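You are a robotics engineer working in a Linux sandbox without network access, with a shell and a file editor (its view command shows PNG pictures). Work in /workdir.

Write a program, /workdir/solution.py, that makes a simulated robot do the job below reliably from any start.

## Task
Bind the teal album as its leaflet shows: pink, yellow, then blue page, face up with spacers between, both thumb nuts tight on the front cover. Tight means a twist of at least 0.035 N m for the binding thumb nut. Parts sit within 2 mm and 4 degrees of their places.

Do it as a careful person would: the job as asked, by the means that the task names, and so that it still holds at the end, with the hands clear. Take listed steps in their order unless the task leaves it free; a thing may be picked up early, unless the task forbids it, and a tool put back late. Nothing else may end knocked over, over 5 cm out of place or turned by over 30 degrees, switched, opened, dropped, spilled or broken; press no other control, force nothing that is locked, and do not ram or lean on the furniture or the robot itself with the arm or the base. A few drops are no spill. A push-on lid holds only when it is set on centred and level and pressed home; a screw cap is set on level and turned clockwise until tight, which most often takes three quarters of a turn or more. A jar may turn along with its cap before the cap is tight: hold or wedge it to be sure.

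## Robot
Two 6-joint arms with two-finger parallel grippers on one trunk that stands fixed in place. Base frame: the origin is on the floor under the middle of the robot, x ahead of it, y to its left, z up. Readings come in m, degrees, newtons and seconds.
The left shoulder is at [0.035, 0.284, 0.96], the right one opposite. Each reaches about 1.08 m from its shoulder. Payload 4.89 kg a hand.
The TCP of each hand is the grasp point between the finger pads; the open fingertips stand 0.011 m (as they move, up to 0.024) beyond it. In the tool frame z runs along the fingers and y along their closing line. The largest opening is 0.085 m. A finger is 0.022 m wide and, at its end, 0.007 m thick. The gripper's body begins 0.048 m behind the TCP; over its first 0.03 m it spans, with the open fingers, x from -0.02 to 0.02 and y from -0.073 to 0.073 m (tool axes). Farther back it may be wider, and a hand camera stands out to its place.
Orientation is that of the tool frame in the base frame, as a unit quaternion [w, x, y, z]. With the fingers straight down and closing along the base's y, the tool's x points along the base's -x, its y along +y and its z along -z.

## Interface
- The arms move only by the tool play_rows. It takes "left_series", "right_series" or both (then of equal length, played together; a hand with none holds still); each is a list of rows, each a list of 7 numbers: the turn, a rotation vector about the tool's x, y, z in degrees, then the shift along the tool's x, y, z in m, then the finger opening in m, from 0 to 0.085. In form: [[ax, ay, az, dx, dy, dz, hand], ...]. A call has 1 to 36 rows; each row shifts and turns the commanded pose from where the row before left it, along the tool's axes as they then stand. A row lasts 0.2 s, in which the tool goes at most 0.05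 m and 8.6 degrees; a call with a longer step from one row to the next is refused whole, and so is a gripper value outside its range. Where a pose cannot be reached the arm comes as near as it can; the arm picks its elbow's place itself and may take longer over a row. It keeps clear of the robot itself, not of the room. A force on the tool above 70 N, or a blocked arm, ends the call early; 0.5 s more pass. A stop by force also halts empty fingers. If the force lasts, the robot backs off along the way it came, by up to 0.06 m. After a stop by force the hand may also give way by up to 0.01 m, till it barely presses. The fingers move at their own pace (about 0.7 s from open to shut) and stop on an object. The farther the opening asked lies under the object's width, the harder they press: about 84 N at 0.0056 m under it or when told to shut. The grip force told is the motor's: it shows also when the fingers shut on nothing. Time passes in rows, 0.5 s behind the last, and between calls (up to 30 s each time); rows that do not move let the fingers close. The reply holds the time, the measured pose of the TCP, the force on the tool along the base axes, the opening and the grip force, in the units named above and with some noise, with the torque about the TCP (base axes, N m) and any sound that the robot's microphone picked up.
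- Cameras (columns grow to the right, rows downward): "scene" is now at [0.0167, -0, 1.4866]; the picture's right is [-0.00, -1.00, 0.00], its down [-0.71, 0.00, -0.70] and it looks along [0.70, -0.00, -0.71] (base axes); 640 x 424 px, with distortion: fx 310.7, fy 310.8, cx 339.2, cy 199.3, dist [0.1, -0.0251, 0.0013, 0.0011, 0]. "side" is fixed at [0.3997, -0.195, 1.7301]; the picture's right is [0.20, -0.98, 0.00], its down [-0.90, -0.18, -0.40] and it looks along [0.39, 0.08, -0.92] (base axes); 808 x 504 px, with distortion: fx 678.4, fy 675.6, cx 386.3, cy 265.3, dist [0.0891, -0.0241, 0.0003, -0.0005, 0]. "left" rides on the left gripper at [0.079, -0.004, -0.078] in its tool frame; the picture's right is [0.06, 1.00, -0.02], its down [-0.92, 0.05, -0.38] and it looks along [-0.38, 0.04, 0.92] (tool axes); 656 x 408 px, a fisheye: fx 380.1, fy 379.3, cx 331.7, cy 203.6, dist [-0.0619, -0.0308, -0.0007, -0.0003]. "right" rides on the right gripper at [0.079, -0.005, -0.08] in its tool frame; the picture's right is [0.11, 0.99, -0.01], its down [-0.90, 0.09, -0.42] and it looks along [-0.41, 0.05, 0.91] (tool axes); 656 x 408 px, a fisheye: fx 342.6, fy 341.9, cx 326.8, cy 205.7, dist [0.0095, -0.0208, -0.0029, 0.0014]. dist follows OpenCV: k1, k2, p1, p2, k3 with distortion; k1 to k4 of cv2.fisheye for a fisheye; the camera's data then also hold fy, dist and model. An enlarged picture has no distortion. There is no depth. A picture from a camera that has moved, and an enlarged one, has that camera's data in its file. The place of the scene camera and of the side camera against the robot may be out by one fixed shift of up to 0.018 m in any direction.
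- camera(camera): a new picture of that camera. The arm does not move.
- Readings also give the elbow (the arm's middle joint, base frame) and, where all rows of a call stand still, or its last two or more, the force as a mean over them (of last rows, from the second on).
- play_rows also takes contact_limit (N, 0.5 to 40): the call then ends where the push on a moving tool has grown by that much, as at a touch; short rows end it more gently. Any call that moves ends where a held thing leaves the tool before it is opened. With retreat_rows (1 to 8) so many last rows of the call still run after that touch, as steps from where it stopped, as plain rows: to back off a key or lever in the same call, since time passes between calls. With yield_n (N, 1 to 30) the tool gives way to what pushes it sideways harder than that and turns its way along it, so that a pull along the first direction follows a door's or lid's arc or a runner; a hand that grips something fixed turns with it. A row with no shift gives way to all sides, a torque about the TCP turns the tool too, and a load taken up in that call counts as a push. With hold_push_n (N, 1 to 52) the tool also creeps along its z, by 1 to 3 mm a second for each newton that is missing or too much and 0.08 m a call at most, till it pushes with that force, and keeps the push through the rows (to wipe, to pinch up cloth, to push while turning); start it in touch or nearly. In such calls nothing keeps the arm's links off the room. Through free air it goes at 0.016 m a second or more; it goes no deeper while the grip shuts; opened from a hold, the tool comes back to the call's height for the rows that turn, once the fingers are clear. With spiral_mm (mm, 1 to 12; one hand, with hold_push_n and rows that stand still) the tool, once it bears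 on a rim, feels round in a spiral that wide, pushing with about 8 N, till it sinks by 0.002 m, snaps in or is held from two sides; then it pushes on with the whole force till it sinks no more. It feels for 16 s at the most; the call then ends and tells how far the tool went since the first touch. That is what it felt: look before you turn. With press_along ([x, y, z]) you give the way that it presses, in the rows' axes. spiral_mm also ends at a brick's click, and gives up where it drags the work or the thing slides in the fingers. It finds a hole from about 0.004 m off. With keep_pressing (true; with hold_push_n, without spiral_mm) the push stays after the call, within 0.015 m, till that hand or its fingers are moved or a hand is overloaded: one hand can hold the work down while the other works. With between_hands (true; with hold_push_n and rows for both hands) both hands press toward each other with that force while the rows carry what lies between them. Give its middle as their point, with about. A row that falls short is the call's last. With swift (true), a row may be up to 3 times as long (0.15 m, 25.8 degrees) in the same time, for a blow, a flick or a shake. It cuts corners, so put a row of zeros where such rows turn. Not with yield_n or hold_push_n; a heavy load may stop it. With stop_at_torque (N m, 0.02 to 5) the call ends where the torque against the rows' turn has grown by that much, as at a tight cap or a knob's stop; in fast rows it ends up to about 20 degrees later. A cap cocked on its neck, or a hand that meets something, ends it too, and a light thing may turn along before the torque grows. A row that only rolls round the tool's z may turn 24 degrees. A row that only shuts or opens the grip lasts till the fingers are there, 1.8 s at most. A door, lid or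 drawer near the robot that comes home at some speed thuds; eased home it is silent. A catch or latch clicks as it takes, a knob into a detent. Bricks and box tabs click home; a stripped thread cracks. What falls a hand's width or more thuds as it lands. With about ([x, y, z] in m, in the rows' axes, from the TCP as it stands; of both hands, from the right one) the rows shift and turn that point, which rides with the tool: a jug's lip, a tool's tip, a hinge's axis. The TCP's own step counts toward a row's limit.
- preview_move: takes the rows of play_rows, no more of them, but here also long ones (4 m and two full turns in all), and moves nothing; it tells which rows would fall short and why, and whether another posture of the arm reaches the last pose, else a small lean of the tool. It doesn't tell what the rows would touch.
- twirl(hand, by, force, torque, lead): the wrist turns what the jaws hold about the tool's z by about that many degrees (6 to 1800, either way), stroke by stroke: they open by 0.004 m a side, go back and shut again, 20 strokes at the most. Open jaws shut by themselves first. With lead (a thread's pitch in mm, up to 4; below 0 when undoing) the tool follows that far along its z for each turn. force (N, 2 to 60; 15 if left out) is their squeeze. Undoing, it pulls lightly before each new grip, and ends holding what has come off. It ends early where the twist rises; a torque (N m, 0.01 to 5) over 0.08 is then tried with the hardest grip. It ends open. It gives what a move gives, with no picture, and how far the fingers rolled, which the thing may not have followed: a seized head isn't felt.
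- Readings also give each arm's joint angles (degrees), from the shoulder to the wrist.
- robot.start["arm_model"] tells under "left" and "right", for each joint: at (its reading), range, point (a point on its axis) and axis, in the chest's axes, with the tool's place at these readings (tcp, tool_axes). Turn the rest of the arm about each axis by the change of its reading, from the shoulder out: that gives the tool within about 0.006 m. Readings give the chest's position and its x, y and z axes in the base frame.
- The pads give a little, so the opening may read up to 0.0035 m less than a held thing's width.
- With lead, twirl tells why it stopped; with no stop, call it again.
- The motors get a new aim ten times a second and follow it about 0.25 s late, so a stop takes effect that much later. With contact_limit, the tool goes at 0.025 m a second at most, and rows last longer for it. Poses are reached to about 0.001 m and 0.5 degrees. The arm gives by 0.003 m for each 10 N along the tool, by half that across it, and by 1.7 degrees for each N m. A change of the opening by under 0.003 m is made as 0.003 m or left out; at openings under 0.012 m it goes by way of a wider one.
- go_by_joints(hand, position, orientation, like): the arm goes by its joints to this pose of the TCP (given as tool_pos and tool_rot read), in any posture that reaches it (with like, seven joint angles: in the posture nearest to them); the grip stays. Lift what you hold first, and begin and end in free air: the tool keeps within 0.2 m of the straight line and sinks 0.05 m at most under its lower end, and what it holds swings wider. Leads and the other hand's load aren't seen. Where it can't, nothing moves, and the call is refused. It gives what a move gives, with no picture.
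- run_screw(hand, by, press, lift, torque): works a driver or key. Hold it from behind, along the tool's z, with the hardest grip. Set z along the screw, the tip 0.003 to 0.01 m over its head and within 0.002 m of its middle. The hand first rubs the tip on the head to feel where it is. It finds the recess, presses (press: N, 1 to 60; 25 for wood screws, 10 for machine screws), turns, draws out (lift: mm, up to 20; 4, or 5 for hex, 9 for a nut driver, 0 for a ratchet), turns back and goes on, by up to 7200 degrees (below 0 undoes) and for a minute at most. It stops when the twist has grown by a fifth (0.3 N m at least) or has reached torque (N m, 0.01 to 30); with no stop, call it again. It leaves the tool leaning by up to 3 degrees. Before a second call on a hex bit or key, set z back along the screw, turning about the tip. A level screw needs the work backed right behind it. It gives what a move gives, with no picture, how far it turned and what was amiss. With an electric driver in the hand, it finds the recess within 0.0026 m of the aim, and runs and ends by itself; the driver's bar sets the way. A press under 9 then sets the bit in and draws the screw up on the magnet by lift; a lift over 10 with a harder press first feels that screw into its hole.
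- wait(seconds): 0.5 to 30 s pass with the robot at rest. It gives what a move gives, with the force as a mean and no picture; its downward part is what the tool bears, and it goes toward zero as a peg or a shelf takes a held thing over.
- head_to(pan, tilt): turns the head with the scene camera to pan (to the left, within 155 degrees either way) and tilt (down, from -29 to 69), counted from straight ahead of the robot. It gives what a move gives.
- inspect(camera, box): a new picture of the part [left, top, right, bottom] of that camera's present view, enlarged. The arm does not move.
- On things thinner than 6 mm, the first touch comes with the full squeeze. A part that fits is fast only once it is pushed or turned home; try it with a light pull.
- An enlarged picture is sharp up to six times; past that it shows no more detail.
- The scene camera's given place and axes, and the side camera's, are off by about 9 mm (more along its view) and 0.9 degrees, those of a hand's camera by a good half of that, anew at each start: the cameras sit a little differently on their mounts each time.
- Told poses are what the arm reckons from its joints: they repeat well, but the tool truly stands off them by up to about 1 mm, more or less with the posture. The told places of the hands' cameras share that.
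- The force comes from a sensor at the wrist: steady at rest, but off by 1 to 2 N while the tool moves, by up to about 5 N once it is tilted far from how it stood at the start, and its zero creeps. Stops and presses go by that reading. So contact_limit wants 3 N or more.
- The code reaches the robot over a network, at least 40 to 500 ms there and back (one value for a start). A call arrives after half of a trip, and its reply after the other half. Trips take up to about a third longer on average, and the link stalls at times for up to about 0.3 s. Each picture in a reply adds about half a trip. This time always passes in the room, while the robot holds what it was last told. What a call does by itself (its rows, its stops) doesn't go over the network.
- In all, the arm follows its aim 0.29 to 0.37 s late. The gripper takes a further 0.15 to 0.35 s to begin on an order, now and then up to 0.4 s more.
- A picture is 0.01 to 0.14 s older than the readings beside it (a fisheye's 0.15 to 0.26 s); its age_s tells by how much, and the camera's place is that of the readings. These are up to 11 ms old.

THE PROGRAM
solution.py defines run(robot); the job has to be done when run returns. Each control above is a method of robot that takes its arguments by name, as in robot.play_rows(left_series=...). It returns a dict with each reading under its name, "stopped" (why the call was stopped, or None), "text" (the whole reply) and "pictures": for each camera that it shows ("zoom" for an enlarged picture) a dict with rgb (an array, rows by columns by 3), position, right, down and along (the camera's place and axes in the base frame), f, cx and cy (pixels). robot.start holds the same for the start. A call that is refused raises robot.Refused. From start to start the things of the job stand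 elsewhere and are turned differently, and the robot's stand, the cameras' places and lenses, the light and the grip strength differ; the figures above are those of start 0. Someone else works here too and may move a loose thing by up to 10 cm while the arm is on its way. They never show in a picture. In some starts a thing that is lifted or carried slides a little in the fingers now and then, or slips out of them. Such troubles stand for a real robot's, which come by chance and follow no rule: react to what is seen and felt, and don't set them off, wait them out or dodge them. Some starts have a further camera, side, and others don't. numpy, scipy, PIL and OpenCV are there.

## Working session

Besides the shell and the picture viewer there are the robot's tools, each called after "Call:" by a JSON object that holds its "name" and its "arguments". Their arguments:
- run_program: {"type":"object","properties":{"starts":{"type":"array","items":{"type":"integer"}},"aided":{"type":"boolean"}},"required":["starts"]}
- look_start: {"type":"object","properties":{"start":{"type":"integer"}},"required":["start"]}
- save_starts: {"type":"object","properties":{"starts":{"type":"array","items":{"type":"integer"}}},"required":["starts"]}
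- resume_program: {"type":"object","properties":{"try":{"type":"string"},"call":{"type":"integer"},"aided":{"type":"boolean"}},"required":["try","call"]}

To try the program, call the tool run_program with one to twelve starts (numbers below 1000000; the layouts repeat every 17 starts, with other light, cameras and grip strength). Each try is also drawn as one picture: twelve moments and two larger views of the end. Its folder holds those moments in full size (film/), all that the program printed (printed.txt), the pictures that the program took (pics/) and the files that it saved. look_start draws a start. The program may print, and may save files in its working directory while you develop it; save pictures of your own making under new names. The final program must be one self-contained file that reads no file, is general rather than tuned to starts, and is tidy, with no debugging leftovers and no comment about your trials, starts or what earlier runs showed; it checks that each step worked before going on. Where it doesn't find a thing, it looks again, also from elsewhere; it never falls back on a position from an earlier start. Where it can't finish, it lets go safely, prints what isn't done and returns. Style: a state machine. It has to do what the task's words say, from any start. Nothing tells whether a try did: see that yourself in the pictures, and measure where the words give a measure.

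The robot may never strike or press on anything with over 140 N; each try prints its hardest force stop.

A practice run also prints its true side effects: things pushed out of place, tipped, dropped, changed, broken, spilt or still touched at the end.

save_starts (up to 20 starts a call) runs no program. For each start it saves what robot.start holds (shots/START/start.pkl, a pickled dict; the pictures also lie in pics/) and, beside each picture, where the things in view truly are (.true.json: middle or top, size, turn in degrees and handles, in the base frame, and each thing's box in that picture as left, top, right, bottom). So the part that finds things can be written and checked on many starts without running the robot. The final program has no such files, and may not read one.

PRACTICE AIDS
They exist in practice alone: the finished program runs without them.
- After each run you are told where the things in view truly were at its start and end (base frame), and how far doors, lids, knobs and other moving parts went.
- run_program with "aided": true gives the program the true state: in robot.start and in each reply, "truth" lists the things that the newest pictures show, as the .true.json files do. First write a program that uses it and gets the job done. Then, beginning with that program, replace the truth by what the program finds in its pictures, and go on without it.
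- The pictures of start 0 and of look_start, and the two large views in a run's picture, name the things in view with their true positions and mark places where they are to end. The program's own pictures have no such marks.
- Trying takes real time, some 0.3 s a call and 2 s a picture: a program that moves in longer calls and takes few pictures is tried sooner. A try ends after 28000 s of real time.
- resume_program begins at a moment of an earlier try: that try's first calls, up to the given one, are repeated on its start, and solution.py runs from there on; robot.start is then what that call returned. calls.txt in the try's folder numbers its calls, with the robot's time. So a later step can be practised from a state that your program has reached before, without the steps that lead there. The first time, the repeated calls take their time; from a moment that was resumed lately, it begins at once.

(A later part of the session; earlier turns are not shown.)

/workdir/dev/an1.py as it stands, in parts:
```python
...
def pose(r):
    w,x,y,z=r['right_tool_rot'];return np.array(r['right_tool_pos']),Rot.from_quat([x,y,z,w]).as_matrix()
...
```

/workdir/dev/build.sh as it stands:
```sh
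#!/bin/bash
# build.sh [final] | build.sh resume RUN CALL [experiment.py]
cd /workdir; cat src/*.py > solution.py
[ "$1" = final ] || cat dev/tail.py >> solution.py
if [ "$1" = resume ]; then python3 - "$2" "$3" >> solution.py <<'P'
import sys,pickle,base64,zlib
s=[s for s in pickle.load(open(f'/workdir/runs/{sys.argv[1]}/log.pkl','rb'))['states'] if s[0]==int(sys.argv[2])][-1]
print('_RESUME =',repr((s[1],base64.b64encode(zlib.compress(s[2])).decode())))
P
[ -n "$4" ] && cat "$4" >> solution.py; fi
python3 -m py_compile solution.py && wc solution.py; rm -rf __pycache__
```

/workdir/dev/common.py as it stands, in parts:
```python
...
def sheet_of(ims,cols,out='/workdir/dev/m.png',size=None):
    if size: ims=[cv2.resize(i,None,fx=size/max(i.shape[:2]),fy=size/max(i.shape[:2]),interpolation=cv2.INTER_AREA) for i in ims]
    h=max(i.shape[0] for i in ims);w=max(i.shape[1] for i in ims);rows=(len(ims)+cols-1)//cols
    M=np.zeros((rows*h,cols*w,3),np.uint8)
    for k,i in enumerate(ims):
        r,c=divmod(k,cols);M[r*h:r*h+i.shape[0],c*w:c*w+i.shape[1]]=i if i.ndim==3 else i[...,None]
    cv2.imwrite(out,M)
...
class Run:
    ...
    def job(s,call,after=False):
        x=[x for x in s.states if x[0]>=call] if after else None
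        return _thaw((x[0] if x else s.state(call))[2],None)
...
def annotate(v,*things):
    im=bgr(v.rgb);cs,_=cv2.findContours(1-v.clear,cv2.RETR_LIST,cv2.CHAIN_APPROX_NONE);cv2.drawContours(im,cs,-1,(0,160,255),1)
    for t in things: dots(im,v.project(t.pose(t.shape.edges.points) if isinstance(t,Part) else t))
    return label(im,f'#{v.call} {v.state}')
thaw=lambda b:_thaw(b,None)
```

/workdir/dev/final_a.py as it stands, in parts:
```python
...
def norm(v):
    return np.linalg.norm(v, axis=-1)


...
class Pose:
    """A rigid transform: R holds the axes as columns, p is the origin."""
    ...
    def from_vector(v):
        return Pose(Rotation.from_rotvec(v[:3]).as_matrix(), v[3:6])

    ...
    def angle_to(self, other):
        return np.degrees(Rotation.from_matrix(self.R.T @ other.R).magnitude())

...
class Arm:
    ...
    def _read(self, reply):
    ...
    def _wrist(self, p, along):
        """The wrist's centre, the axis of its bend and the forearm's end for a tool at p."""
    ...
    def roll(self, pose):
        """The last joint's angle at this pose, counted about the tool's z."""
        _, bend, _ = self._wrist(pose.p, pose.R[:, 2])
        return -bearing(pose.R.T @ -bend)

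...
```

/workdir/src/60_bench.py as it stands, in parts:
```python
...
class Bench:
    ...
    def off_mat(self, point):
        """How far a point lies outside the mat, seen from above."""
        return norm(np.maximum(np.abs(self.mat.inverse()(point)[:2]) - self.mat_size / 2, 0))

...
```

View /workdir/dev/m.png

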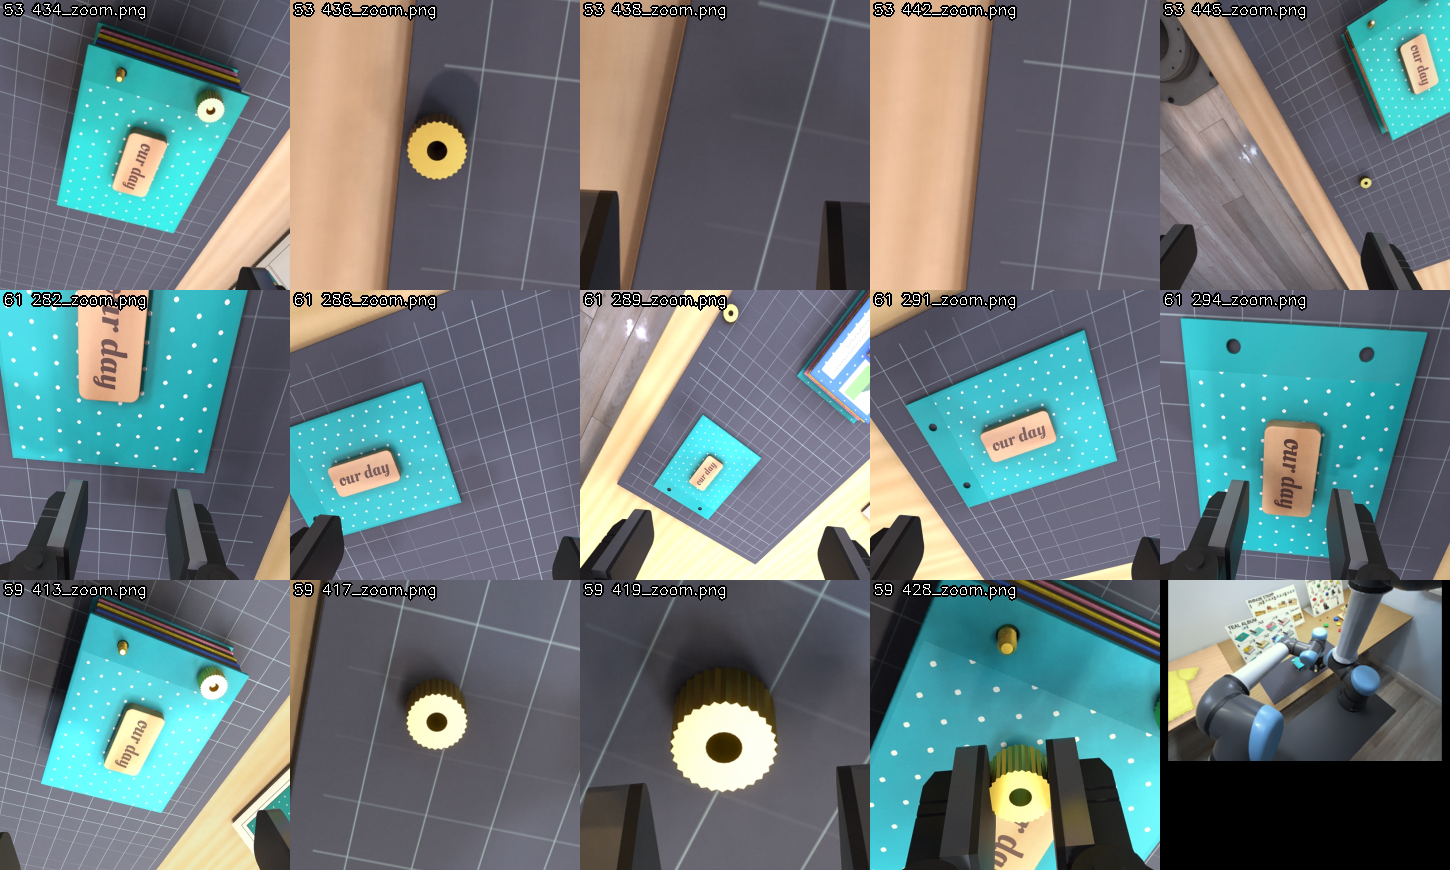

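Call:
{"name": "run_program", "arguments": {"starts": [63,64,65,66,67,76,1001,2026,31337,50505,123456,777777]}}

```text
start 63: the program ran to its end; ended at 954 s after 428 calls; force stops 0; side effects: none; picture: runs/031_start63/film.png
truly, at the start (base frame, m): spacer strip middle [0.447, -0.148, 0.744], turned -170.0 degrees; pink album page middle [0.677, -0.642, 0.747], turned -82.0 degrees; spacer strip middle [0.632, -0.194, 0.746], turned -80.0 degrees; yellow album page middle [0.522, -0.3, 0.747], turned -85.0 degrees; spacer strip middle [0.601, -0.783, 0.746], turned -59.0 degrees; blue album page middle [0.648, -0.289, 0.747], turned -88.0 degrees; spacer strip middle [0.761, -0.808, 0.74], turned 84.0 degrees; album front cover middle [0.538, -0.651, 0.747], turned 106.0 degrees; binding thumb nut middle [0.48, -0.462, 0.747], turned 33.0 degrees; binding thumb nut middle [0.493, -0.56, 0.747], turned -52.0 degrees; album parts board middle [0.599, -0.471, 0.739], turned -85.0 degrees; album back cover middle [0.624, -0.471, 0.767], turned -85.0 degrees
truly, at the end (base frame, m): spacer strip middle [0.615, -0.42, 0.749], turned 92.0 degrees; pink album page middle [0.619, -0.47, 0.757], turned -87.0 degrees; spacer strip middle [0.616, -0.42, 0.758], turned -87.0 degrees; yellow album page middle [0.618, -0.469, 0.766], turned -87.0 degrees; spacer strip middle [0.616, -0.42, 0.767], turned -87.0 degrees; blue album page middle [0.618, -0.469, 0.776], turned -87.0 degrees; spacer strip middle [0.616, -0.42, 0.777], turned 93.0 degrees; album front cover middle [0.619, -0.472, 0.785], turned -87.0 degrees; binding thumb nut middle [0.642, -0.419, 0.789], turned -145.0 degrees; binding thumb nut middle [0.59, -0.421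, 0.789], turned 161.0 degrees
Thumb nut 1 took a twist of 0.20 N m.
Thumb nut 2 took a twist of 0.18 N m.
The album is bound and both thumb nuts are tight.

start 64: the program ran to its end; ended at 1143 s after 475 calls; force stops 0; side effects: none; picture: runs/031_start64/film.png
truly, at the start (base frame, m): spacer strip middle [0.448, 0.147, 0.746], turned 87.0 degrees; pink album page middle [0.837, -0.206, 0.749], turned -44.0 degrees; spacer strip middle [0.529, 0.218, 0.746], turned -5.0 degrees; yellow album page middle [0.502, -0.025, 0.749], turned -47.0 degrees; spacer strip middle [0.809, -0.434, 0.748], turned 17.0 degrees; blue album page middle [0.59, 0.057, 0.749], turned -50.0 degrees; spacer strip middle [0.963, -0.317, 0.746], turned 84.0 degrees; album front cover middle [0.743, -0.269, 0.75], turned 134.0 degrees; binding thumb nut middle [0.562, -0.152, 0.75], turned -81.0 degrees; binding thumb nut middle [0.622, -0.205, 0.75], turned -139.0 degrees; album back cover middle [0.688, -0.102, 0.77], turned -47.0 degrees; album parts board middle [0.67, -0.116, 0.741], turned -47.0 degrees; album leaflet middle [0.888, 0.063, 0.871], turned -46.0 degrees
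truly, at the end (base frame, m): spacer strip middle [0.648, -0.064, 0.751], turned 136.0 degrees; pink album page middle [0.685, -0.101, 0.76], turned -45.0 degrees; spacer strip middle [0.649, -0.064, 0.78], turned -45.0 degrees; yellow album page middle [0.685, -0.101, 0.769], turned -45.0 degrees; spacer strip middle [0.649, -0.064, 0.761], turned 135.0 degrees; blue album page middle [0.686, -0.101, 0.779], turned -45.0 degrees; spacer strip middle [0.648, -0.064, 0.77], turned 135.0 degrees; album front cover middle [0.687, -0.103, 0.789], turned -45.0 degrees; binding thumb nut middle [0.667, -0.045, 0.793], turned -44.0 degrees; binding thumb nut middle [0.629, -0.084, 0.793], turned -102.0 degrees; yellow t-shirt middle [0.357, 0.729, 0.741], its own corners (two of the hem, then the upper outer ends) [[0.311, 0.479, 0.74], [0.105, 0.698, 0.741], [0.274, 0.966, 0.742], [0.589, 0.63, 0.742]], the middle of its top edge [0.489, 0.852, 0.74], 100% lying open
Thumb nut 1 took a twist of 0.23 N m.
Thumb nut 2 took a twist of 0.19 N m.
The album is bound and both thumb nuts are tight.

start 65: the program ran to its end; ended at 1167 s after 475 calls; force stops 0; side effects: none; picture: runs/031_start65/film.png
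truly, at the start (base frame, m): spacer strip middle [0.356, 0.049, 0.744], turned -163.0 degrees; pink album page middle [0.845, -0.225, 0.747], turned -46.0 degrees; spacer strip middle [0.503, 0.097, 0.746], turned 126.0 degrees; yellow album page middle [0.514, -0.041, 0.747], turned -49.0 degrees; spacer strip middle [0.835, -0.389, 0.746], turned -114.0 degrees; blue album page middle [0.612, 0.044, 0.747], turned -52.0 degrees; spacer strip middle [0.953, -0.296, 0.746], turned 29.0 degrees; album front cover middle [0.745, -0.289, 0.748], turned -46.0 degrees; binding thumb nut middle [0.593, -0.177, 0.748], turned -104.0 degrees; binding thumb nut middle [0.632, -0.21, 0.748], turned 171.0 degrees; album back cover middle [0.7, -0.118, 0.768], turned -49.0 degrees; album parts board middle [0.68, -0.133, 0.739], turned -49.0 degrees; album leaflet middle [0.91, 0.033, 0.869], turned -54.0 degrees
truly, at the end (base frame, m): spacer strip middle [0.662, -0.08, 0.749], turned -50.0 degrees; pink album page middle [0.696, -0.122, 0.758], turned -50.0 degrees; spacer strip middle [0.661, -0.081, 0.759], turned 130.0 degrees; yellow album page middle [0.696, -0.121, 0.768], turned -50.0 degrees; spacer strip middle [0.662, -0.081, 0.769], turned -50.0 degrees; blue album page middle [0.696, -0.121, 0.778], turned -50.0 degrees; spacer strip middle [0.662, -0.081, 0.779], turned 130.0 degrees; album front cover middle [0.698, -0.123, 0.788], turned -50.0 degrees; binding thumb nut middle [0.683, -0.063, 0.792], turned -104.0 degrees; binding thumb nut middle [0.641, -0.099, 0.792], turned 171.0 degrees; yellow t-shirt middle [0.399, 0.723, 0.739], its own corners (two of the hem, then the upper outer ends) [[0.343, 0.474, 0.738], [0.146, 0.702, 0.739], [0.325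, 0.963, 0.74], [0.627, 0.615, 0.74]], the middle of its top edge [0.535, 0.841, 0.738], 100% lying open
Thumb nut 1 took a twist of 0.20 N m.
Thumb nut 2 took a twist of 0.15 N m.
The album is bound and both thumb nuts are tight.

start 66: the program ran to its end; ended at 1159 s after 461 calls; force stops 0; side effects: none; picture: runs/031_start66/film.png
truly, at the start (base frame, m): spacer strip middle [0.432, 0.179, 0.757], turned 99.0 degrees; pink album page middle [0.78, -0.151, 0.758], turned -45.0 degrees; spacer strip middle [0.514, 0.233, 0.757], turned 122.0 degrees; yellow album page middle [0.444, 0.037, 0.758], turned -48.0 degrees; spacer strip middle [0.765, -0.316, 0.757], turned 119.0 degrees; blue album page middle [0.538, 0.12, 0.758], turned -51.0 degrees; spacer strip middle [0.931, -0.21, 0.755], turned -153.0 degrees; album front cover middle [0.679, -0.239, 0.759], turned 132.0 degrees; binding thumb nut middle [0.47, -0.076, 0.759], turned 23.0 degrees; binding thumb nut middle [0.552, -0.145, 0.759], turned 116.0 degrees; album leaflet middle [0.839, 0.099, 0.88], turned -49.0 degrees; album parts board middle [0.613, -0.058, 0.75], turned -48.0 degrees; album back cover middle [0.632, -0.043, 0.779], turned -48.0 degrees
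truly, at the end (base frame, m): spacer strip middle [0.597, -0.004, 0.76], turned 127.0 degrees; pink album page middle [0.629, -0.046, 0.769], turned -53.0 degrees; spacer strip middle [0.597, -0.004, 0.78], turned 127.0 degrees; yellow album page middle [0.628, -0.046, 0.778], turned -53.0 degrees; spacer strip middle [0.597, -0.004, 0.77], turned 127.0 degrees; blue album page middle [0.629, -0.046, 0.788], turned -53.0 degrees; spacer strip middle [0.597, -0.004, 0.789], turned 127.0 degrees; album front cover middle [0.63, -0.048, 0.799], turned -53.0 degrees; binding thumb nut middle [0.619, 0.012, 0.802], turned -137.0 degrees; binding thumb nut middle [0.575, -0.021, 0.802], turned -13.0 degrees; yellow t-shirt middle [0.319, 0.794, 0.75], its own corners (two of the hem, then the upper outer ends) [[0.267, 0.545, 0.749], [0.066, 0.77, 0.75], [0.241, 1.033, 0.751], [0.548, 0.69, 0.751]], the middle of its top edge [0.453, 0.914, 0.749], 100% lying open
Thumb nut 1 took a twist of 0.20 N m.
Thumb nut 2 took a twist of 0.16 N m.
The album is bound and both thumb nuts are tight.

start 67: the program ran to its end; ended at 1216 s after 490 calls; force stops 0; side effects: none; picture: runs/031_start67/film.png
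truly, at the start (base frame, m): spacer strip middle [0.44, 0.105, 0.76], turned -170.0 degrees; pink album page middle [0.902, -0.103, 0.761], turned -40.0 degrees; spacer strip middle [0.493, 0.238, 0.759], turned -148.0 degrees; yellow album page middle [0.544, 0.063, 0.76], turned -43.0 degrees; spacer strip middle [0.949, -0.291, 0.758], turned 37.0 degrees; blue album page middle [0.627, 0.153, 0.76], turned -46.0 degrees; spacer strip middle [0.879, -0.335, 0.76], turned 165.0 degrees; album front cover middle [0.806, -0.224, 0.761], turned -178.0 degrees; binding thumb nut middle [0.59, -0.052, 0.761], turned -163.0 degrees; binding thumb nut middle [0.666, -0.123, 0.761], turned 73.0 degrees; album back cover middle [0.741, -0.004, 0.781], turned -43.0 degrees; album parts board middle [0.723, -0.02, 0.753], turned -43.0 degrees; album leaflet middle [0.887, 0.198, 0.882], turned -47.0 degrees
truly, at the end (base frame, m): spacer strip middle [0.703, 0.031, 0.772], turned -47.0 degrees; pink album page middle [0.738, -0.006, 0.771], turned -47.0 degrees; spacer strip middle [0.703, 0.031, 0.762], turned -47.0 degrees; yellow album page middle [0.738, -0.006, 0.78], turned -47.0 degrees; spacer strip middle [0.703, 0.031, 0.791], turned 133.0 degrees; blue album page middle [0.738, -0.006, 0.79], turned -47.0 degrees; spacer strip middle [0.703, 0.031, 0.781], turned 133.0 degrees; album front cover middle [0.739, -0.008, 0.8], turned -47.0 degrees; binding thumb nut middle [0.723, 0.049, 0.803], turned -93.0 degrees; binding thumb nut middle [0.684, 0.013, 0.803], turned 143.0 degrees; yellow t-shirt middle [0.352, 0.801, 0.752], its own corners (two of the hem, then the upper outer ends) [[0.324, 0.548, 0.752], [0.103, 0.753, 0.752], [0.252, 1.032, 0.753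], [0.59, 0.718, 0.753]], the middle of its top edge [0.475, 0.933, 0.751], 100% lying open
Thumb nut 1 took a twist of 0.18 N m.
Thumb nut 2 took a twist of 0.19 N m.
The album is bound and both thumb nuts are tight.

start 76: the program ran to its end; ended at 911 s after 389 calls; force stops 0; side effects: none; picture: runs/031_start76/film.png
truly, at the start (base frame, m): spacer strip middle [0.339, -0.011, 0.741], turned 108.0 degrees; pink album page middle [0.505, -0.551, 0.748], turned -86.0 degrees; spacer strip middle [0.517, -0.016, 0.741], turned -106.0 degrees; yellow album page middle [0.378, -0.199, 0.748], turned -89.0 degrees; spacer strip middle [0.356, -0.726, 0.741], turned 80.0 degrees; blue album page middle [0.501, -0.198, 0.748], turned -92.0 degrees; spacer strip middle [0.544, -0.723, 0.744], turned 159.0 degrees; album front cover middle [0.357, -0.576, 0.748], turned -107.0 degrees; binding thumb nut middle [0.331, -0.327, 0.748], turned -177.0 degrees; binding thumb nut middle [0.348, -0.409, 0.748], turned -13.0 degrees; album back cover middle [0.465, -0.377, 0.768], turned -89.0 degrees; album parts board middle [0.442, -0.376, 0.74], turned -89.0 degrees; album leaflet middle [0.721, -0.267, 0.87], turned -94.0 degrees; red type wheel middle [0.56, -0.875, 0.742], turned 172.0 degrees; green type wheel middle [0.691, -0.819, 0.745], turned 85.0 degrees
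truly, at the end (base frame, m): spacer strip middle [0.468, -0.322, 0.75], turned 89.0 degrees; pink album page middle [0.468, -0.373, 0.758], turned -91.0 degrees; spacer strip middle [0.469, -0.322, 0.769], turned -91.0 degrees; yellow album page middle [0.468, -0.373, 0.767], turned -90.0 degrees; spacer strip middle [0.469, -0.322, 0.759], turned 89.0 degrees; blue album page middle [0.468, -0.373, 0.777], turned -90.0 degrees; spacer strip middle [0.469, -0.322, 0.778], turned -90.0 degrees; album front cover middle [0.469, -0.375, 0.787], turned -90.0 degrees; binding thumb nut middle [0.495, -0.322, 0.791], turned -36.0 degrees; binding thumb nut middle [0.348, -0.41, 0.748], turned -13.0 degrees
Thumb nut 1 took a twist of 0.20 N m.
EXAMINE, thumb nut: the arm stopped (fell short)
EXAMINE, thumb nut: the arm stopped (fell short)
EXAMINE, thumb nut: the arm stopped (fell short)
EXAMINE, thumb nut: the arm stopped (fell short)
EXAMINE, thumb nut: the arm stopped (fell short)
EXAMINE, thumb nut: the arm stopped (fell short)
EXAMINE, thumb nut: the arm stopped (fell short)
EXAMINE, thumb nut: the arm stopped (fell short)
EXAMINE, thumb nut: the arm stopped (fell short)
EXAMINE, thumb nut: the arm stopped (fell short)
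EXAMINE, thumb nut: the arm stopped (fell short)
EXAMINE, thumb nut: the arm stopped (fell short)
EXAMINE, thumb nut: the arm stopped (fell short)
Not done: thumb nut

start 1001: the program ran to its end; ended at 1158 s after 460 calls; force stops 0; side effects: none; picture: runs/031_start1001/film.png
truly, at the start (base frame, m): spacer strip middle [0.432, 0.179, 0.757], turned 99.0 degrees; pink album page middle [0.78, -0.151, 0.758], turned -45.0 degrees; spacer strip middle [0.514, 0.233, 0.757], turned 122.0 degrees; yellow album page middle [0.444, 0.037, 0.758], turned -48.0 degrees; spacer strip middle [0.765, -0.315, 0.757], turned 119.0 degrees; blue album page middle [0.538, 0.12, 0.758], turned -51.0 degrees; spacer strip middle [0.931, -0.21, 0.755], turned -153.0 degrees; album front cover middle [0.679, -0.239, 0.759], turned 132.0 degrees; binding thumb nut middle [0.47, -0.076, 0.759], turned 23.0 degrees; binding thumb nut middle [0.553, -0.145, 0.759], turned 116.0 degrees; album leaflet middle [0.839, 0.099, 0.88], turned -49.0 degrees; album back cover middle [0.632, -0.043, 0.779], turned -48.0 degrees; album parts board middle [0.613, -0.057, 0.75], turned -48.0 degrees
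truly, at the end (base frame, m): spacer strip middle [0.594, -0.005, 0.76], turned 128.0 degrees; pink album page middle [0.626, -0.046, 0.769], turned -53.0 degrees; spacer strip middle [0.594, -0.005, 0.77], turned 127.0 degrees; yellow album page middle [0.626, -0.046, 0.778], turned -53.0 degrees; spacer strip middle [0.594, -0.005, 0.78], turned 128.0 degrees; blue album page middle [0.626, -0.047, 0.788], turned -52.0 degrees; spacer strip middle [0.594, -0.005, 0.789], turned 128.0 degrees; album front cover middle [0.627, -0.048, 0.799], turned -52.0 degrees; binding thumb nut middle [0.615, 0.011, 0.802], turned -136.0 degrees; binding thumb nut middle [0.572, -0.022, 0.802], turned -13.0 degrees; yellow t-shirt middle [0.319, 0.794, 0.75], its own corners (two of the hem, then the upper outer ends) [[0.267, 0.545, 0.749], [0.066, 0.77, 0.75], [0.241, 1.033, 0.751], [0.548, 0.69, 0.751]], the middle of its top edge [0.453, 0.914, 0.749], 100% lying open
Thumb nut 1 took a twist of 0.21 N m.
Thumb nut 2 took a twist of 0.18 N m.
The album is bound and both thumb nuts are tight.

start 2026: the program ran to its end; ended at 1153 s after 457 calls; force stops 0; side effects: none; picture: runs/031_start2026/film.png
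truly, at the start (base frame, m): spacer strip middle [0.49, 0.248, 0.741], turned 57.0 degrees; pink album page middle [0.944, -0.066, 0.745], turned -40.0 degrees; spacer strip middle [0.577, 0.32, 0.742], turned -4.0 degrees; yellow album page middle [0.595, 0.1, 0.745], turned -43.0 degrees; spacer strip middle [0.943, -0.252, 0.744], turned -38.0 degrees; blue album page middle [0.678, 0.187, 0.745], turned -46.0 degrees; spacer strip middle [1.05, -0.134, 0.744], turned -154.0 degrees; album front cover middle [0.854, -0.203, 0.745], turned -146.0 degrees; binding thumb nut middle [0.687, -0.013, 0.745], turned 85.0 degrees; binding thumb nut middle [0.745, -0.11, 0.745], turned 20.0 degrees; album parts board middle [0.77, 0.017, 0.737], turned -43.0 degrees; album leaflet middle [0.937, 0.213, 0.867], turned -42.0 degrees; album back cover middle [0.787, 0.032, 0.766], turned -43.0 degrees
truly, at the end (base frame, m): spacer strip middle [0.747, 0.068, 0.747], turned 135.0 degrees; pink album page middle [0.783, 0.031, 0.755], turned -45.0 degrees; spacer strip middle [0.747, 0.068, 0.756], turned -45.0 degrees; yellow album page middle [0.783, 0.031, 0.765], turned -45.0 degrees; spacer strip middle [0.747, 0.068, 0.766], turned -45.0 degrees; blue album page middle [0.784, 0.032, 0.775], turned -45.0 degrees; spacer strip middle [0.747, 0.068, 0.776], turned -45.0 degrees; album front cover middle [0.785, 0.03, 0.785], turned -45.0 degrees; binding thumb nut middle [0.766, 0.087, 0.789], turned 25.0 degrees; binding thumb nut middle [0.727, 0.049, 0.789], turned -41.0 degrees; yellow t-shirt middle [0.408, 0.841, 0.736], its own corners (two of the hem, then the upper outer ends) [[0.376, 0.589, 0.736], [0.158, 0.796, 0.737], [0.31, 1.073, 0.737], [0.645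, 0.757, 0.737]], the middle of its top edge [0.532, 0.972, 0.736], 100% lying open
Thumb nut 1 took a twist of 0.12 N m.
Thumb nut 2 took a twist of 0.16 N m.
The album is bound and both thumb nuts are tight.

start 31337: the program ran to its end; ended at 1083 s after 456 calls; force stops 0; side effects: none; picture: runs/031_start31337/film.png
truly, at the start (base frame, m): spacer strip middle [0.319, 0.23, 0.755], turned 45.0 degrees; pink album page middle [0.825, -0.024, 0.758], turned -39.0 degrees; spacer strip middle [0.487, 0.357, 0.757], turned 5.0 degrees; yellow album page middle [0.466, 0.128, 0.758], turned -42.0 degrees; spacer strip middle [0.808, -0.212, 0.757], turned -10.0 degrees; blue album page middle [0.552, 0.223, 0.758], turned -45.0 degrees; spacer strip middle [0.945, -0.082, 0.757], turned 128.0 degrees; album front cover middle [0.741, -0.121, 0.759], turned -43.0 degrees; binding thumb nut middle [0.58, 0.022, 0.759], turned -143.0 degrees; binding thumb nut middle [0.609, -0.055, 0.759], turned -18.0 degrees; album leaflet middle [0.849, 0.211, 0.88], turned -40.0 degrees; album parts board middle [0.646, 0.052, 0.75], turned -42.0 degrees; album back cover middle [0.664, 0.069, 0.778], turned -42.0 degrees
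truly, at the end (base frame, m): spacer strip middle [0.62, 0.103, 0.76], turned 136.0 degrees; pink album page middle [0.656, 0.068, 0.768], turned -44.0 degrees; spacer strip middle [0.621, 0.103, 0.779], turned -44.0 degrees; yellow album page middle [0.657, 0.069, 0.778], turned -44.0 degrees; spacer strip middle [0.621, 0.103, 0.769], turned -44.0 degrees; blue album page middle [0.657, 0.069, 0.787], turned -44.0 degrees; spacer strip middle [0.621, 0.103, 0.788], turned 136.0 degrees; album front cover middle [0.658, 0.067, 0.797], turned -44.0 degrees; binding thumb nut middle [0.602, 0.084, 0.8], turned -22.0 degrees; binding thumb nut middle [0.638, 0.122, 0.8], turned 103.0 degrees; yellow t-shirt middle [0.264, 0.867, 0.75], its own corners (two of the hem, then the upper outer ends) [[0.239, 0.614, 0.749], [0.015, 0.816, 0.75], [0.161, 1.097, 0.751], [0.503, 0.788, 0.751]], the middle of its top edge [0.385, 1.001, 0.749], 100% lying open
Thumb nut 1 took a twist of 0.16 N m.
Thumb nut 2 took a twist of 0.14 N m.
The album is bound and both thumb nuts are tight.

start 50505: the program ran to its end; ended at 1052 s after 465 calls; force stops 0; side effects: none; picture: runs/031_start50505/film.png
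truly, at the start (base frame, m): spacer strip middle [0.432, 0.179, 0.757], turned 99.0 degrees; pink album page middle [0.78, -0.151, 0.758], turned -45.0 degrees; spacer strip middle [0.514, 0.233, 0.757], turned 122.0 degrees; yellow album page middle [0.444, 0.037, 0.758], turned -48.0 degrees; spacer strip middle [0.765, -0.316, 0.757], turned 119.0 degrees; blue album page middle [0.538, 0.12, 0.758], turned -51.0 degrees; spacer strip middle [0.931, -0.21, 0.755], turned -153.0 degrees; album front cover middle [0.679, -0.239, 0.759], turned 132.0 degrees; binding thumb nut middle [0.47, -0.076, 0.759], turned 23.0 degrees; binding thumb nut middle [0.552, -0.145, 0.759], turned 116.0 degrees; album leaflet middle [0.839, 0.099, 0.88], turned -49.0 degrees; album parts board middle [0.613, -0.058, 0.75], turned -48.0 degrees; album back cover middle [0.632, -0.043, 0.779], turned -48.0 degrees
truly, at the end (base frame, m): spacer strip middle [0.597, -0.005, 0.76], turned 131.0 degrees; pink album page middle [0.631, -0.045, 0.769], turned -49.0 degrees; spacer strip middle [0.597, -0.005, 0.78], turned 131.0 degrees; yellow album page middle [0.631, -0.045, 0.778], turned -50.0 degrees; spacer strip middle [0.597, -0.005, 0.77], turned 131.0 degrees; blue album page middle [0.631, -0.045, 0.788], turned -49.0 degrees; spacer strip middle [0.597, -0.005, 0.789], turned 131.0 degrees; album front cover middle [0.633, -0.047, 0.799], turned -49.0 degrees; binding thumb nut middle [0.618, 0.012, 0.802], turned -103.0 degrees; binding thumb nut middle [0.576, -0.023, 0.802], turned -12.0 degrees
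Thumb nut 1 took a twist of 0.25 N m.
GRASP, thumb nut: it is no longer between the fingers
EXAMINE, thumb nut: it is not where it was seen
Thumb nut 2 took a twist of 0.16 N m.
The album is bound and both thumb nuts are tight.

start 123456: the program ran to its end; ended at 1222 s after 471 calls; force stops 0; side effects: none; picture: runs/031_start123456/film.png
truly, at the start (base frame, m): spacer strip middle [0.381, 0.309, 0.753], turned -128.0 degrees; pink album page middle [0.832, 0.047, 0.756], turned -37.0 degrees; spacer strip middle [0.436, 0.42, 0.75], turned -87.0 degrees; yellow album page middle [0.485, 0.179, 0.756], turned -40.0 degrees; spacer strip middle [0.824, -0.173, 0.755], turned -125.0 degrees; blue album page middle [0.562, 0.272, 0.756], turned -43.0 degrees; spacer strip middle [0.876, -0.158, 0.753], turned -125.0 degrees; album front cover middle [0.743, -0.04, 0.757], turned 139.0 degrees; binding thumb nut middle [0.561, 0.056, 0.757], turned -69.0 degrees; binding thumb nut middle [0.607, 0.005, 0.757], turned 86.0 degrees; album leaflet middle [0.853, 0.327, 0.879], turned -42.0 degrees; album parts board middle [0.659, 0.113, 0.749], turned -40.0 degrees; album back cover middle [0.675, 0.129, 0.776], turned -40.0 degrees
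truly, at the end (base frame, m): spacer strip middle [0.634, 0.167, 0.767], turned -43.0 degrees; pink album page middle [0.67, 0.133, 0.766], turned -43.0 degrees; spacer strip middle [0.634, 0.167, 0.758], turned -43.0 degrees; yellow album page middle [0.67, 0.133, 0.776], turned -43.0 degrees; spacer strip middle [0.634, 0.167, 0.786], turned -43.0 degrees; blue album page middle [0.67, 0.133, 0.785], turned -43.0 degrees; spacer strip middle [0.634, 0.167, 0.777], turned -43.0 degrees; album front cover middle [0.672, 0.132, 0.795], turned -43.0 degrees; binding thumb nut middle [0.651, 0.186, 0.798], turned -142.0 degrees; binding thumb nut middle [0.616, 0.148, 0.798], turned 11.0 degrees; yellow t-shirt middle [0.245, 0.913, 0.748], its own corners (two of the hem, then the upper outer ends) [[0.23, 0.659, 0.748], [-0.002, 0.852, 0.749], [0.133, 1.138, 0.749], [0.487, 0.843, 0.749]], the middle of its top edge [0.361, 1.051, 0.748], 100% lying open
GRASP, thumb nut: it is no longer between the fingers
EXAMINE, thumb nut: it is not where it was seen
Thumb nut 1 took a twist of 0.13 N m.
Thumb nut 2 took a twist of 0.19 N m.
The album is bound and both thumb nuts are tight.

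start 777777: the program ran to its end; ended at 1247 s after 492 calls; force stops 0; side effects: none; picture: runs/031_start777777/film.png
truly, at the start (base frame, m): spacer strip middle [0.473, 0.159, 0.74], turned -57.0 degrees; pink album page middle [0.944, -0.093, 0.741], turned -47.0 degrees; spacer strip middle [0.607, 0.327, 0.738], turned -141.0 degrees; yellow album page middle [0.605, 0.109, 0.741], turned -50.0 degrees; spacer strip middle [0.958, -0.318, 0.737], turned 39.0 degrees; blue album page middle [0.703, 0.192, 0.741], turned -53.0 degrees; spacer strip middle [1.022, -0.217, 0.74], turned 131.0 degrees; album front cover middle [0.852, -0.159, 0.741], turned 130.0 degrees; binding thumb nut middle [0.663, -0.016, 0.741], turned 100.0 degrees; binding thumb nut middle [0.727, -0.124, 0.741], turned -56.0 degrees; album leaflet middle [0.943, 0.236, 0.863], turned -46.0 degrees; album parts board middle [0.775, 0.007, 0.733], turned -50.0 degrees; album back cover middle [0.795, 0.022, 0.762], turned -50.0 degrees
truly, at the end (base frame, m): spacer strip middle [0.755, 0.062, 0.753], turned -56.0 degrees; pink album page middle [0.784, 0.018, 0.751], turned -56.0 degrees; spacer strip middle [0.755, 0.061, 0.743], turned -56.0 degrees; yellow album page middle [0.784, 0.018, 0.761], turned -57.0 degrees; spacer strip middle [0.755, 0.061, 0.762], turned 123.0 degrees; blue album page middle [0.784, 0.018, 0.771], turned -56.0 degrees; spacer strip middle [0.755, 0.061, 0.772], turned 124.0 degrees; album front cover middle [0.785, 0.016, 0.781], turned -56.0 degrees; binding thumb nut middle [0.778, 0.077, 0.785], turned -1.0 degrees; binding thumb nut middle [0.732, 0.046, 0.785], turned -157.0 degrees; yellow t-shirt middle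 [0.505, 0.867, 0.732], its own corners (two of the hem, then the upper outer ends) [[0.446, 0.619, 0.732], [0.251, 0.849, 0.733], [0.433, 1.108, 0.733], [0.731, 0.756, 0.733]], the middle of its top edge [0.642, 0.983, 0.732], 100% lying open
Thumb nut 1 took a twist of 0.16 N m.
Thumb nut 2 took a twist of 0.13 N m.
The album is bound and both thumb nuts are tight.
```

```bash
cd /workdir && tail -34 runs/031_start76/calls.txt | tr '\n' ';'; dev/build.sh
```

```text
356 850.8 s play_rows;357 851.8 s play_rows;358 853.8 s play_rows;359 854.9 s play_rows;360 856.1 s play_rows;361 861.9 s play_rows;362 862.1 s inspect;363 864.6 s play_rows;364 866.0 s play_rows;365 867.8 s play_rows;366 869.2 s play_rows;367 870.9 s play_rows;368 872.3 s play_rows;369 874.1 s play_rows;370 875.6 s play_rows;371 877.3 s play_rows;372 878.7 s play_rows;373 880.5 s play_rows;374 881.9 s play_rows;375 883.6 s play_rows;376 885.1 s play_rows;377 886.8 s play_rows;378 888.2 s play_rows;379 889.9 s play_rows;380 891.4 s play_rows;381 893.1 s play_rows;382 894.5 s play_rows;383 896.2 s play_rows;384 897.6 s play_rows;385 899.4 s play_rows;386 900.8 s play_rows;387 902.5 s play_rows;388 904.0 s play_rows;389 910.6 s play_rows;  2291  13416 112760 solution.py
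```

Call:
{"name": "run_program", "arguments": {"starts": [76,59]}}

```text
start 76: the program ran to its end; ended at 897 s after 388 calls; force stops 0; side effects: none; picture: runs/032_start76/film.png
truly, at the start (base frame, m): spacer strip middle [0.339, -0.011, 0.741], turned 108.0 degrees; pink album page middle [0.505, -0.551, 0.748], turned -86.0 degrees; spacer strip middle [0.517, -0.016, 0.741], turned -106.0 degrees; yellow album page middle [0.378, -0.199, 0.748], turned -89.0 degrees; spacer strip middle [0.356, -0.726, 0.741], turned 80.0 degrees; blue album page middle [0.501, -0.198, 0.748], turned -92.0 degrees; spacer strip middle [0.544, -0.723, 0.744], turned 159.0 degrees; album front cover middle [0.357, -0.576, 0.748], turned -107.0 degrees; binding thumb nut middle [0.331, -0.327, 0.748], turned -177.0 degrees; binding thumb nut middle [0.348, -0.409, 0.748], turned -13.0 degrees; album back cover middle [0.465, -0.377, 0.768], turned -89.0 degrees; album parts board middle [0.442, -0.376, 0.74], turned -89.0 degrees; album leaflet middle [0.721, -0.267, 0.87], turned -94.0 degrees; red type wheel middle [0.56, -0.875, 0.742], turned 172.0 degrees; green type wheel middle [0.691, -0.819, 0.745], turned 85.0 degrees
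truly, at the end (base frame, m): spacer strip middle [0.465, -0.325, 0.75], turned 91.0 degrees; pink album page middle [0.465, -0.375, 0.758], turned -89.0 degrees; spacer strip middle [0.464, -0.325, 0.769], turned -89.0 degrees; yellow album page middle [0.465, -0.375, 0.767], turned -89.0 degrees; spacer strip middle [0.464, -0.325, 0.759], turned 91.0 degrees; blue album page middle [0.465, -0.375, 0.777], turned -89.0 degrees; spacer strip middle [0.465, -0.325, 0.778], turned -89.0 degrees; album front cover middle [0.465, -0.377, 0.787], turned -89.0 degrees; binding thumb nut middle [0.491, -0.324, 0.791], turned -36.0 degrees; binding thumb nut middle [0.348, -0.41, 0.748], turned -13.0 degrees
Thumb nut 1 took a twist of 0.25 N m.
EXAMINE, thumb nut: the arm stopped (fell short)
EXAMINE, thumb nut: the arm stopped (fell short)
EXAMINE, thumb nut: the arm stopped (fell short)
EXAMINE, thumb nut: the arm stopped (fell short)
EXAMINE, thumb nut: the arm stopped (fell short)
EXAMINE, thumb nut: the arm stopped (fell short)
EXAMINE, thumb nut: the arm stopped (fell short)
EXAMINE, thumb nut: the arm stopped (fell short)
EXAMINE, thumb nut: the arm stopped (fell short)
EXAMINE, thumb nut: the arm stopped (fell short)
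EXAMINE, thumb nut: the arm stopped (fell short)
EXAMINE, thumb nut: the arm stopped (fell short)
EXAMINE, thumb nut: the arm stopped (fell short)
Not done: thumb nut

start 59: the program ran to its end; ended at 1201 s after 487 calls; force stops 0; side effects: none; picture: runs/032_start59/film.png
truly, at the start (base frame, m): spacer strip middle [0.339, -0.011, 0.741], turned 108.0 degrees; pink album page middle [0.505, -0.551, 0.748], turned -86.0 degrees; spacer strip middle [0.517, -0.016, 0.741], turned -106.0 degrees; yellow album page middle [0.378, -0.199, 0.748], turned -89.0 degrees; spacer strip middle [0.356, -0.726, 0.741], turned 80.0 degrees; blue album page middle [0.501, -0.198, 0.748], turned -92.0 degrees; spacer strip middle [0.544, -0.723, 0.744], turned 159.0 degrees; album front cover middle [0.357, -0.576, 0.748], turned -107.0 degrees; binding thumb nut middle [0.331, -0.327, 0.748], turned -177.0 degrees; binding thumb nut middle [0.348, -0.409, 0.748], turned -13.0 degrees; album leaflet middle [0.721, -0.267, 0.87], turned -94.0 degrees; album back cover middle [0.465, -0.377, 0.768], turned -89.0 degrees; album parts board middle [0.442, -0.376, 0.74], turned -89.0 degrees; red type wheel middle [0.56, -0.875, 0.742], turned 172.0 degrees; green type wheel middle [0.691, -0.819, 0.745], turned 85.0 degrees
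truly, at the end (base frame, m): spacer strip middle [0.46, -0.322, 0.75], turned 85.0 degrees; pink album page middle [0.456, -0.372, 0.758], turned -95.0 degrees; spacer strip middle [0.46, -0.322, 0.769], turned -95.0 degrees; yellow album page middle [0.456, -0.372, 0.767], turned -95.0 degrees; spacer strip middle [0.46, -0.322, 0.759], turned 85.0 degrees; blue album page middle [0.456, -0.372, 0.777], turned -95.0 degrees; spacer strip middle [0.46, -0.322, 0.778], turned -95.0 degrees; album front cover middle [0.456, -0.374, 0.787], turned -95.0 degrees; binding thumb nut middle [0.486, -0.324, 0.791], turned -41.0 degrees; binding thumb nut middle [0.433, -0.319, 0.791], turned 122.0 degrees
GRASP, spacer: it is no longer between the fingers
Thumb nut 1 took a twist of 0.11 N m.
EXAMINE, thumb nut: the arm stopped (fell short)
EXAMINE, thumb nut: the arm stopped (fell short)
EXAMINE, thumb nut: the arm stopped (fell short)
EXAMINE, thumb nut: the arm stopped (fell short)
EXAMINE, thumb nut: the arm stopped (fell short)
EXAMINE, thumb nut: the arm stopped (fell short)
Thumb nut 2 took a twist of 0.15 N m.
The album is bound and both thumb nuts are tight.
```

```bash
cd /workdir/dev && cat > t16.py <<'E'
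from common import *
r=Run('032_start76')
ks=[k for k,s in enumerate(r.states[:-1]) if s[1]=='EXAMINE' and r.states[k+1][1]=='RECOVER']
for k in ks[:2]+ks[-1:]:
    c=r.states[k][0]; j=thaw(r.states[k][2]); a=j.arm; n,kw,rep=r.log[c]; last=a.aim
    for row in kw[a.side+'_series']: last=last@Pose.from_vector([*np.radians(row[:3]),*row[3:6]])
    a._read(rep); out=a._wrist(last.p,last.R[:,2])[2]-a.base; o2=a._wrist(a.pose.p,a.pose.R[:,2])[2]-a.base
    print(c+1,a.side,'aim',last.p,'got',a.pose.p,'ang',round(last.angle_to(a.pose),1),'roll',round(a.roll(last)),'out',norm(out[:2]).round(3),norm(out).round(3),'got',norm(o2[:2]).round(3),norm(o2).round(3),rep[a.side+'_joint angles'],a.force)
print(r.log[r.states[ks[0]][0]][2]['text'][:900])
print(r.start['arm_model']['right']['range'],a.base,a.upper_arm,a.forearm)
r=Run('032_start59'); k=[k for k,s in enumerate(r.states[:-1]) if s[1]=='GRASP' and r.states[k+1][1]=='RECOVER'][0]; c=r.states[k][0]
cs=[x for x in sorted(r.files) if x>=c][:4]
sheet_of([annotate(v,v.job.part) for v in map(r.view,cs)],4,size=380)
E
python3 t16.py
```

```text
362 left aim [ 0.3374 -0.4099  0.8692] got [ 0.3473 -0.4036  0.8729] ang 1.4 roll 10 out 0.753 0.767 got 0.746 0.76 [61.0, 58.2, 0.0, 43.0, 104.5, 86.7, -9.6] [ 0.3 -0.2  0.1]
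364 left aim [ 0.3374 -0.4098  0.8692] got [ 0.3477 -0.4035  0.873 ] ang 1.4 roll 10 out 0.753 0.767 got 0.746 0.76 [61.0, 58.1, 0.0, 43.1, 104.6, 86.7, -9.6] [0.2 0.  0. ]
386 left aim [ 0.3374 -0.4098  0.8692] got [ 0.3477 -0.4035  0.873 ] ang 1.4 roll 10 out 0.753 0.767 got 0.746 0.76 [61.0, 58.1, 0.0, 43.1, 104.6, 86.7, -9.6] [ 0.3 -0.4  0. ]
clock: 851.4
left_tool_pos: [0.3473, -0.4036, 0.8729]
left_tool_rot: [0.014, 0.578, 0.815, -0.038]
left_ft_force: [0.3, -0.2, 0.1]
left_wrist_torque: [0.04, 0.03, -0.01]
left_gripper_width: 0.0852
left_grip_force: 0.0
left_joint angles: [61.0, 58.2, 0.0, 43.0, 104.5, 86.7, -9.6]
left_elbow: [0.2289, 0.1011, 1.1839]
left hand out of reach, approached as far as the arm can: row 4 (row 4: the arm would meet the other arm; short by 0.012 m and 1.0 degrees)
right_tool_pos: [0.1942, -0.9008, 1.1805]
right_tool_rot: [0.001, 0.705, 0.709, 0.001]
right_ft_force: [-0.6, -0.1, 0.3]
right_wrist_torque: [0.02, -0.09, -0.02]
right_gripper_width: 0.0852
right_grip_force: 0.0
right_joint angles: [-90.0, -1.3, 0.0, 85.7, 84.5, 89.8, -0.4]
right_elbow: [0.067, -0.411, 1.3851]
left joints allow a turn about the tool's z of: [160.0, -40.0]
chest position: [-0.0001, -0.0001, 0.9601]
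chest axes: [[1.0, -0.000
[[-170.0, 170.0], [-95.0, 112.0], [0.0, 0.0], [2.0, 164.0], [-66.0, 273.0], [-170.0, 170.0], [-175.0, 175.0]] [0.0599 0.4199 0.9601] 0.424978920370938 0.39201619856551106
```

View /workdir/dev/m.png

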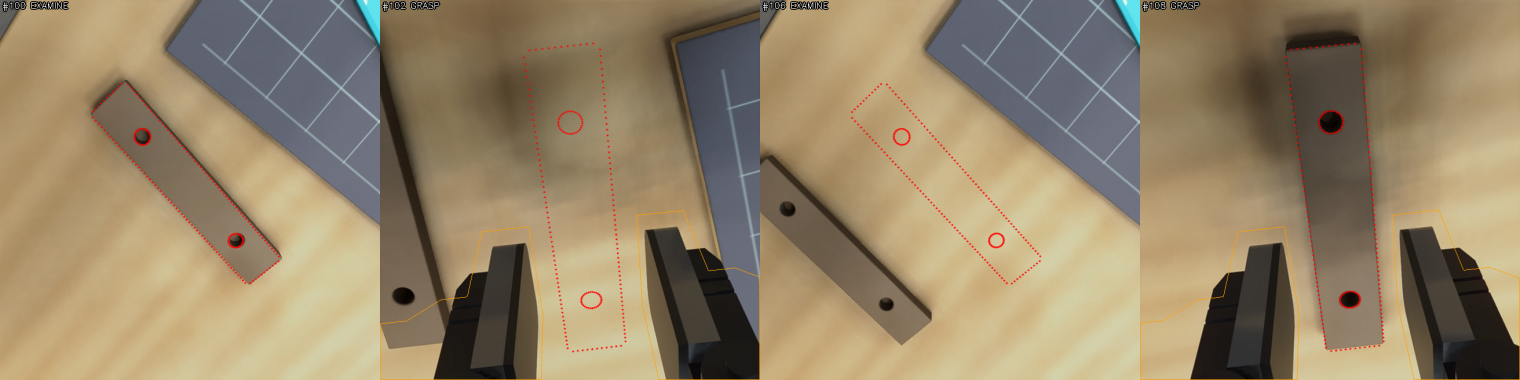

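```bash
cd /workdir/dev && cat > t17.py <<'E'
from common import *
d='/workdir/runs/032_start76'
sheet_of([cv2.imread(f) for f in (sorted(glob.glob(d+'/film/*'))[1],sorted(glob.glob(d+'/film/*'))[-1],sorted(glob.glob(d+'/pics/*scene.png'))[-1])],3,size=520)
seen={}
for d in sorted(glob.glob('/workdir/runs/02[1356]_*/log.pkl')):
    r=Run(d.split('/')[-2]); n=int(r.name.split('start')[1])%17; j=thaw(r.states[-1][2])
    if n in seen or not j.bench: continue
    b=j.bench; seen[n]=(round(j.facing),[round(float(b.off_mat(a.base)),2) for a in j.arms])
print(sorted(seen.items())); a=j.arms[0]; print(a.side_offset,a.wrist_length,a.hand_length,j.arms[1].side_offset,r.start['arm_model']['right']['point'],r.start['arm_model']['right']['at'])
E
python3 t17.py
```

```text
[(0, (2, [0.66, 0.51])), (1, (14, [0.68, 0.37])), (2, (10, [0.67, 0.34])), (3, (4, [0.68, 0.47])), (4, (5, [0.66, 0.36])), (5, (1, [0.67, 0.47])), (6, (12, [0.61, 0.35])), (7, (11, [0.67, 0.41])), (8, (-30, [0.26, 0.54])), (9, (6, [0.66, 0.39])), (10, (6, [0.69, 0.47])), (11, (7, [0.64, 0.41])), (12, (-28, [0.4, 0.7])), (13, (-7, [0.53, 0.48])), (14, (-7, [0.52, 0.5])), (15, (-8, [0.52, 0.4])), (16, (0, [0.62, 0.45]))]
0.1340236666596628 0.10001474480528721 0.24201841 -0.13397575032255798 [[0.06, -0.42, 0.0], [0.0304, -0.2852, 0.0], [0.0304, -0.2852, 0.0], [0.0889, -0.4065, 0.4239], [0.4605, -0.3248, 0.3294], [0.4333, -0.2008, 0.3294], [0.5309, -0.1793, 0.2294]] [12.39, 4.2, 0.0, 99.74, 103.95, 89.98, 12.39]
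```

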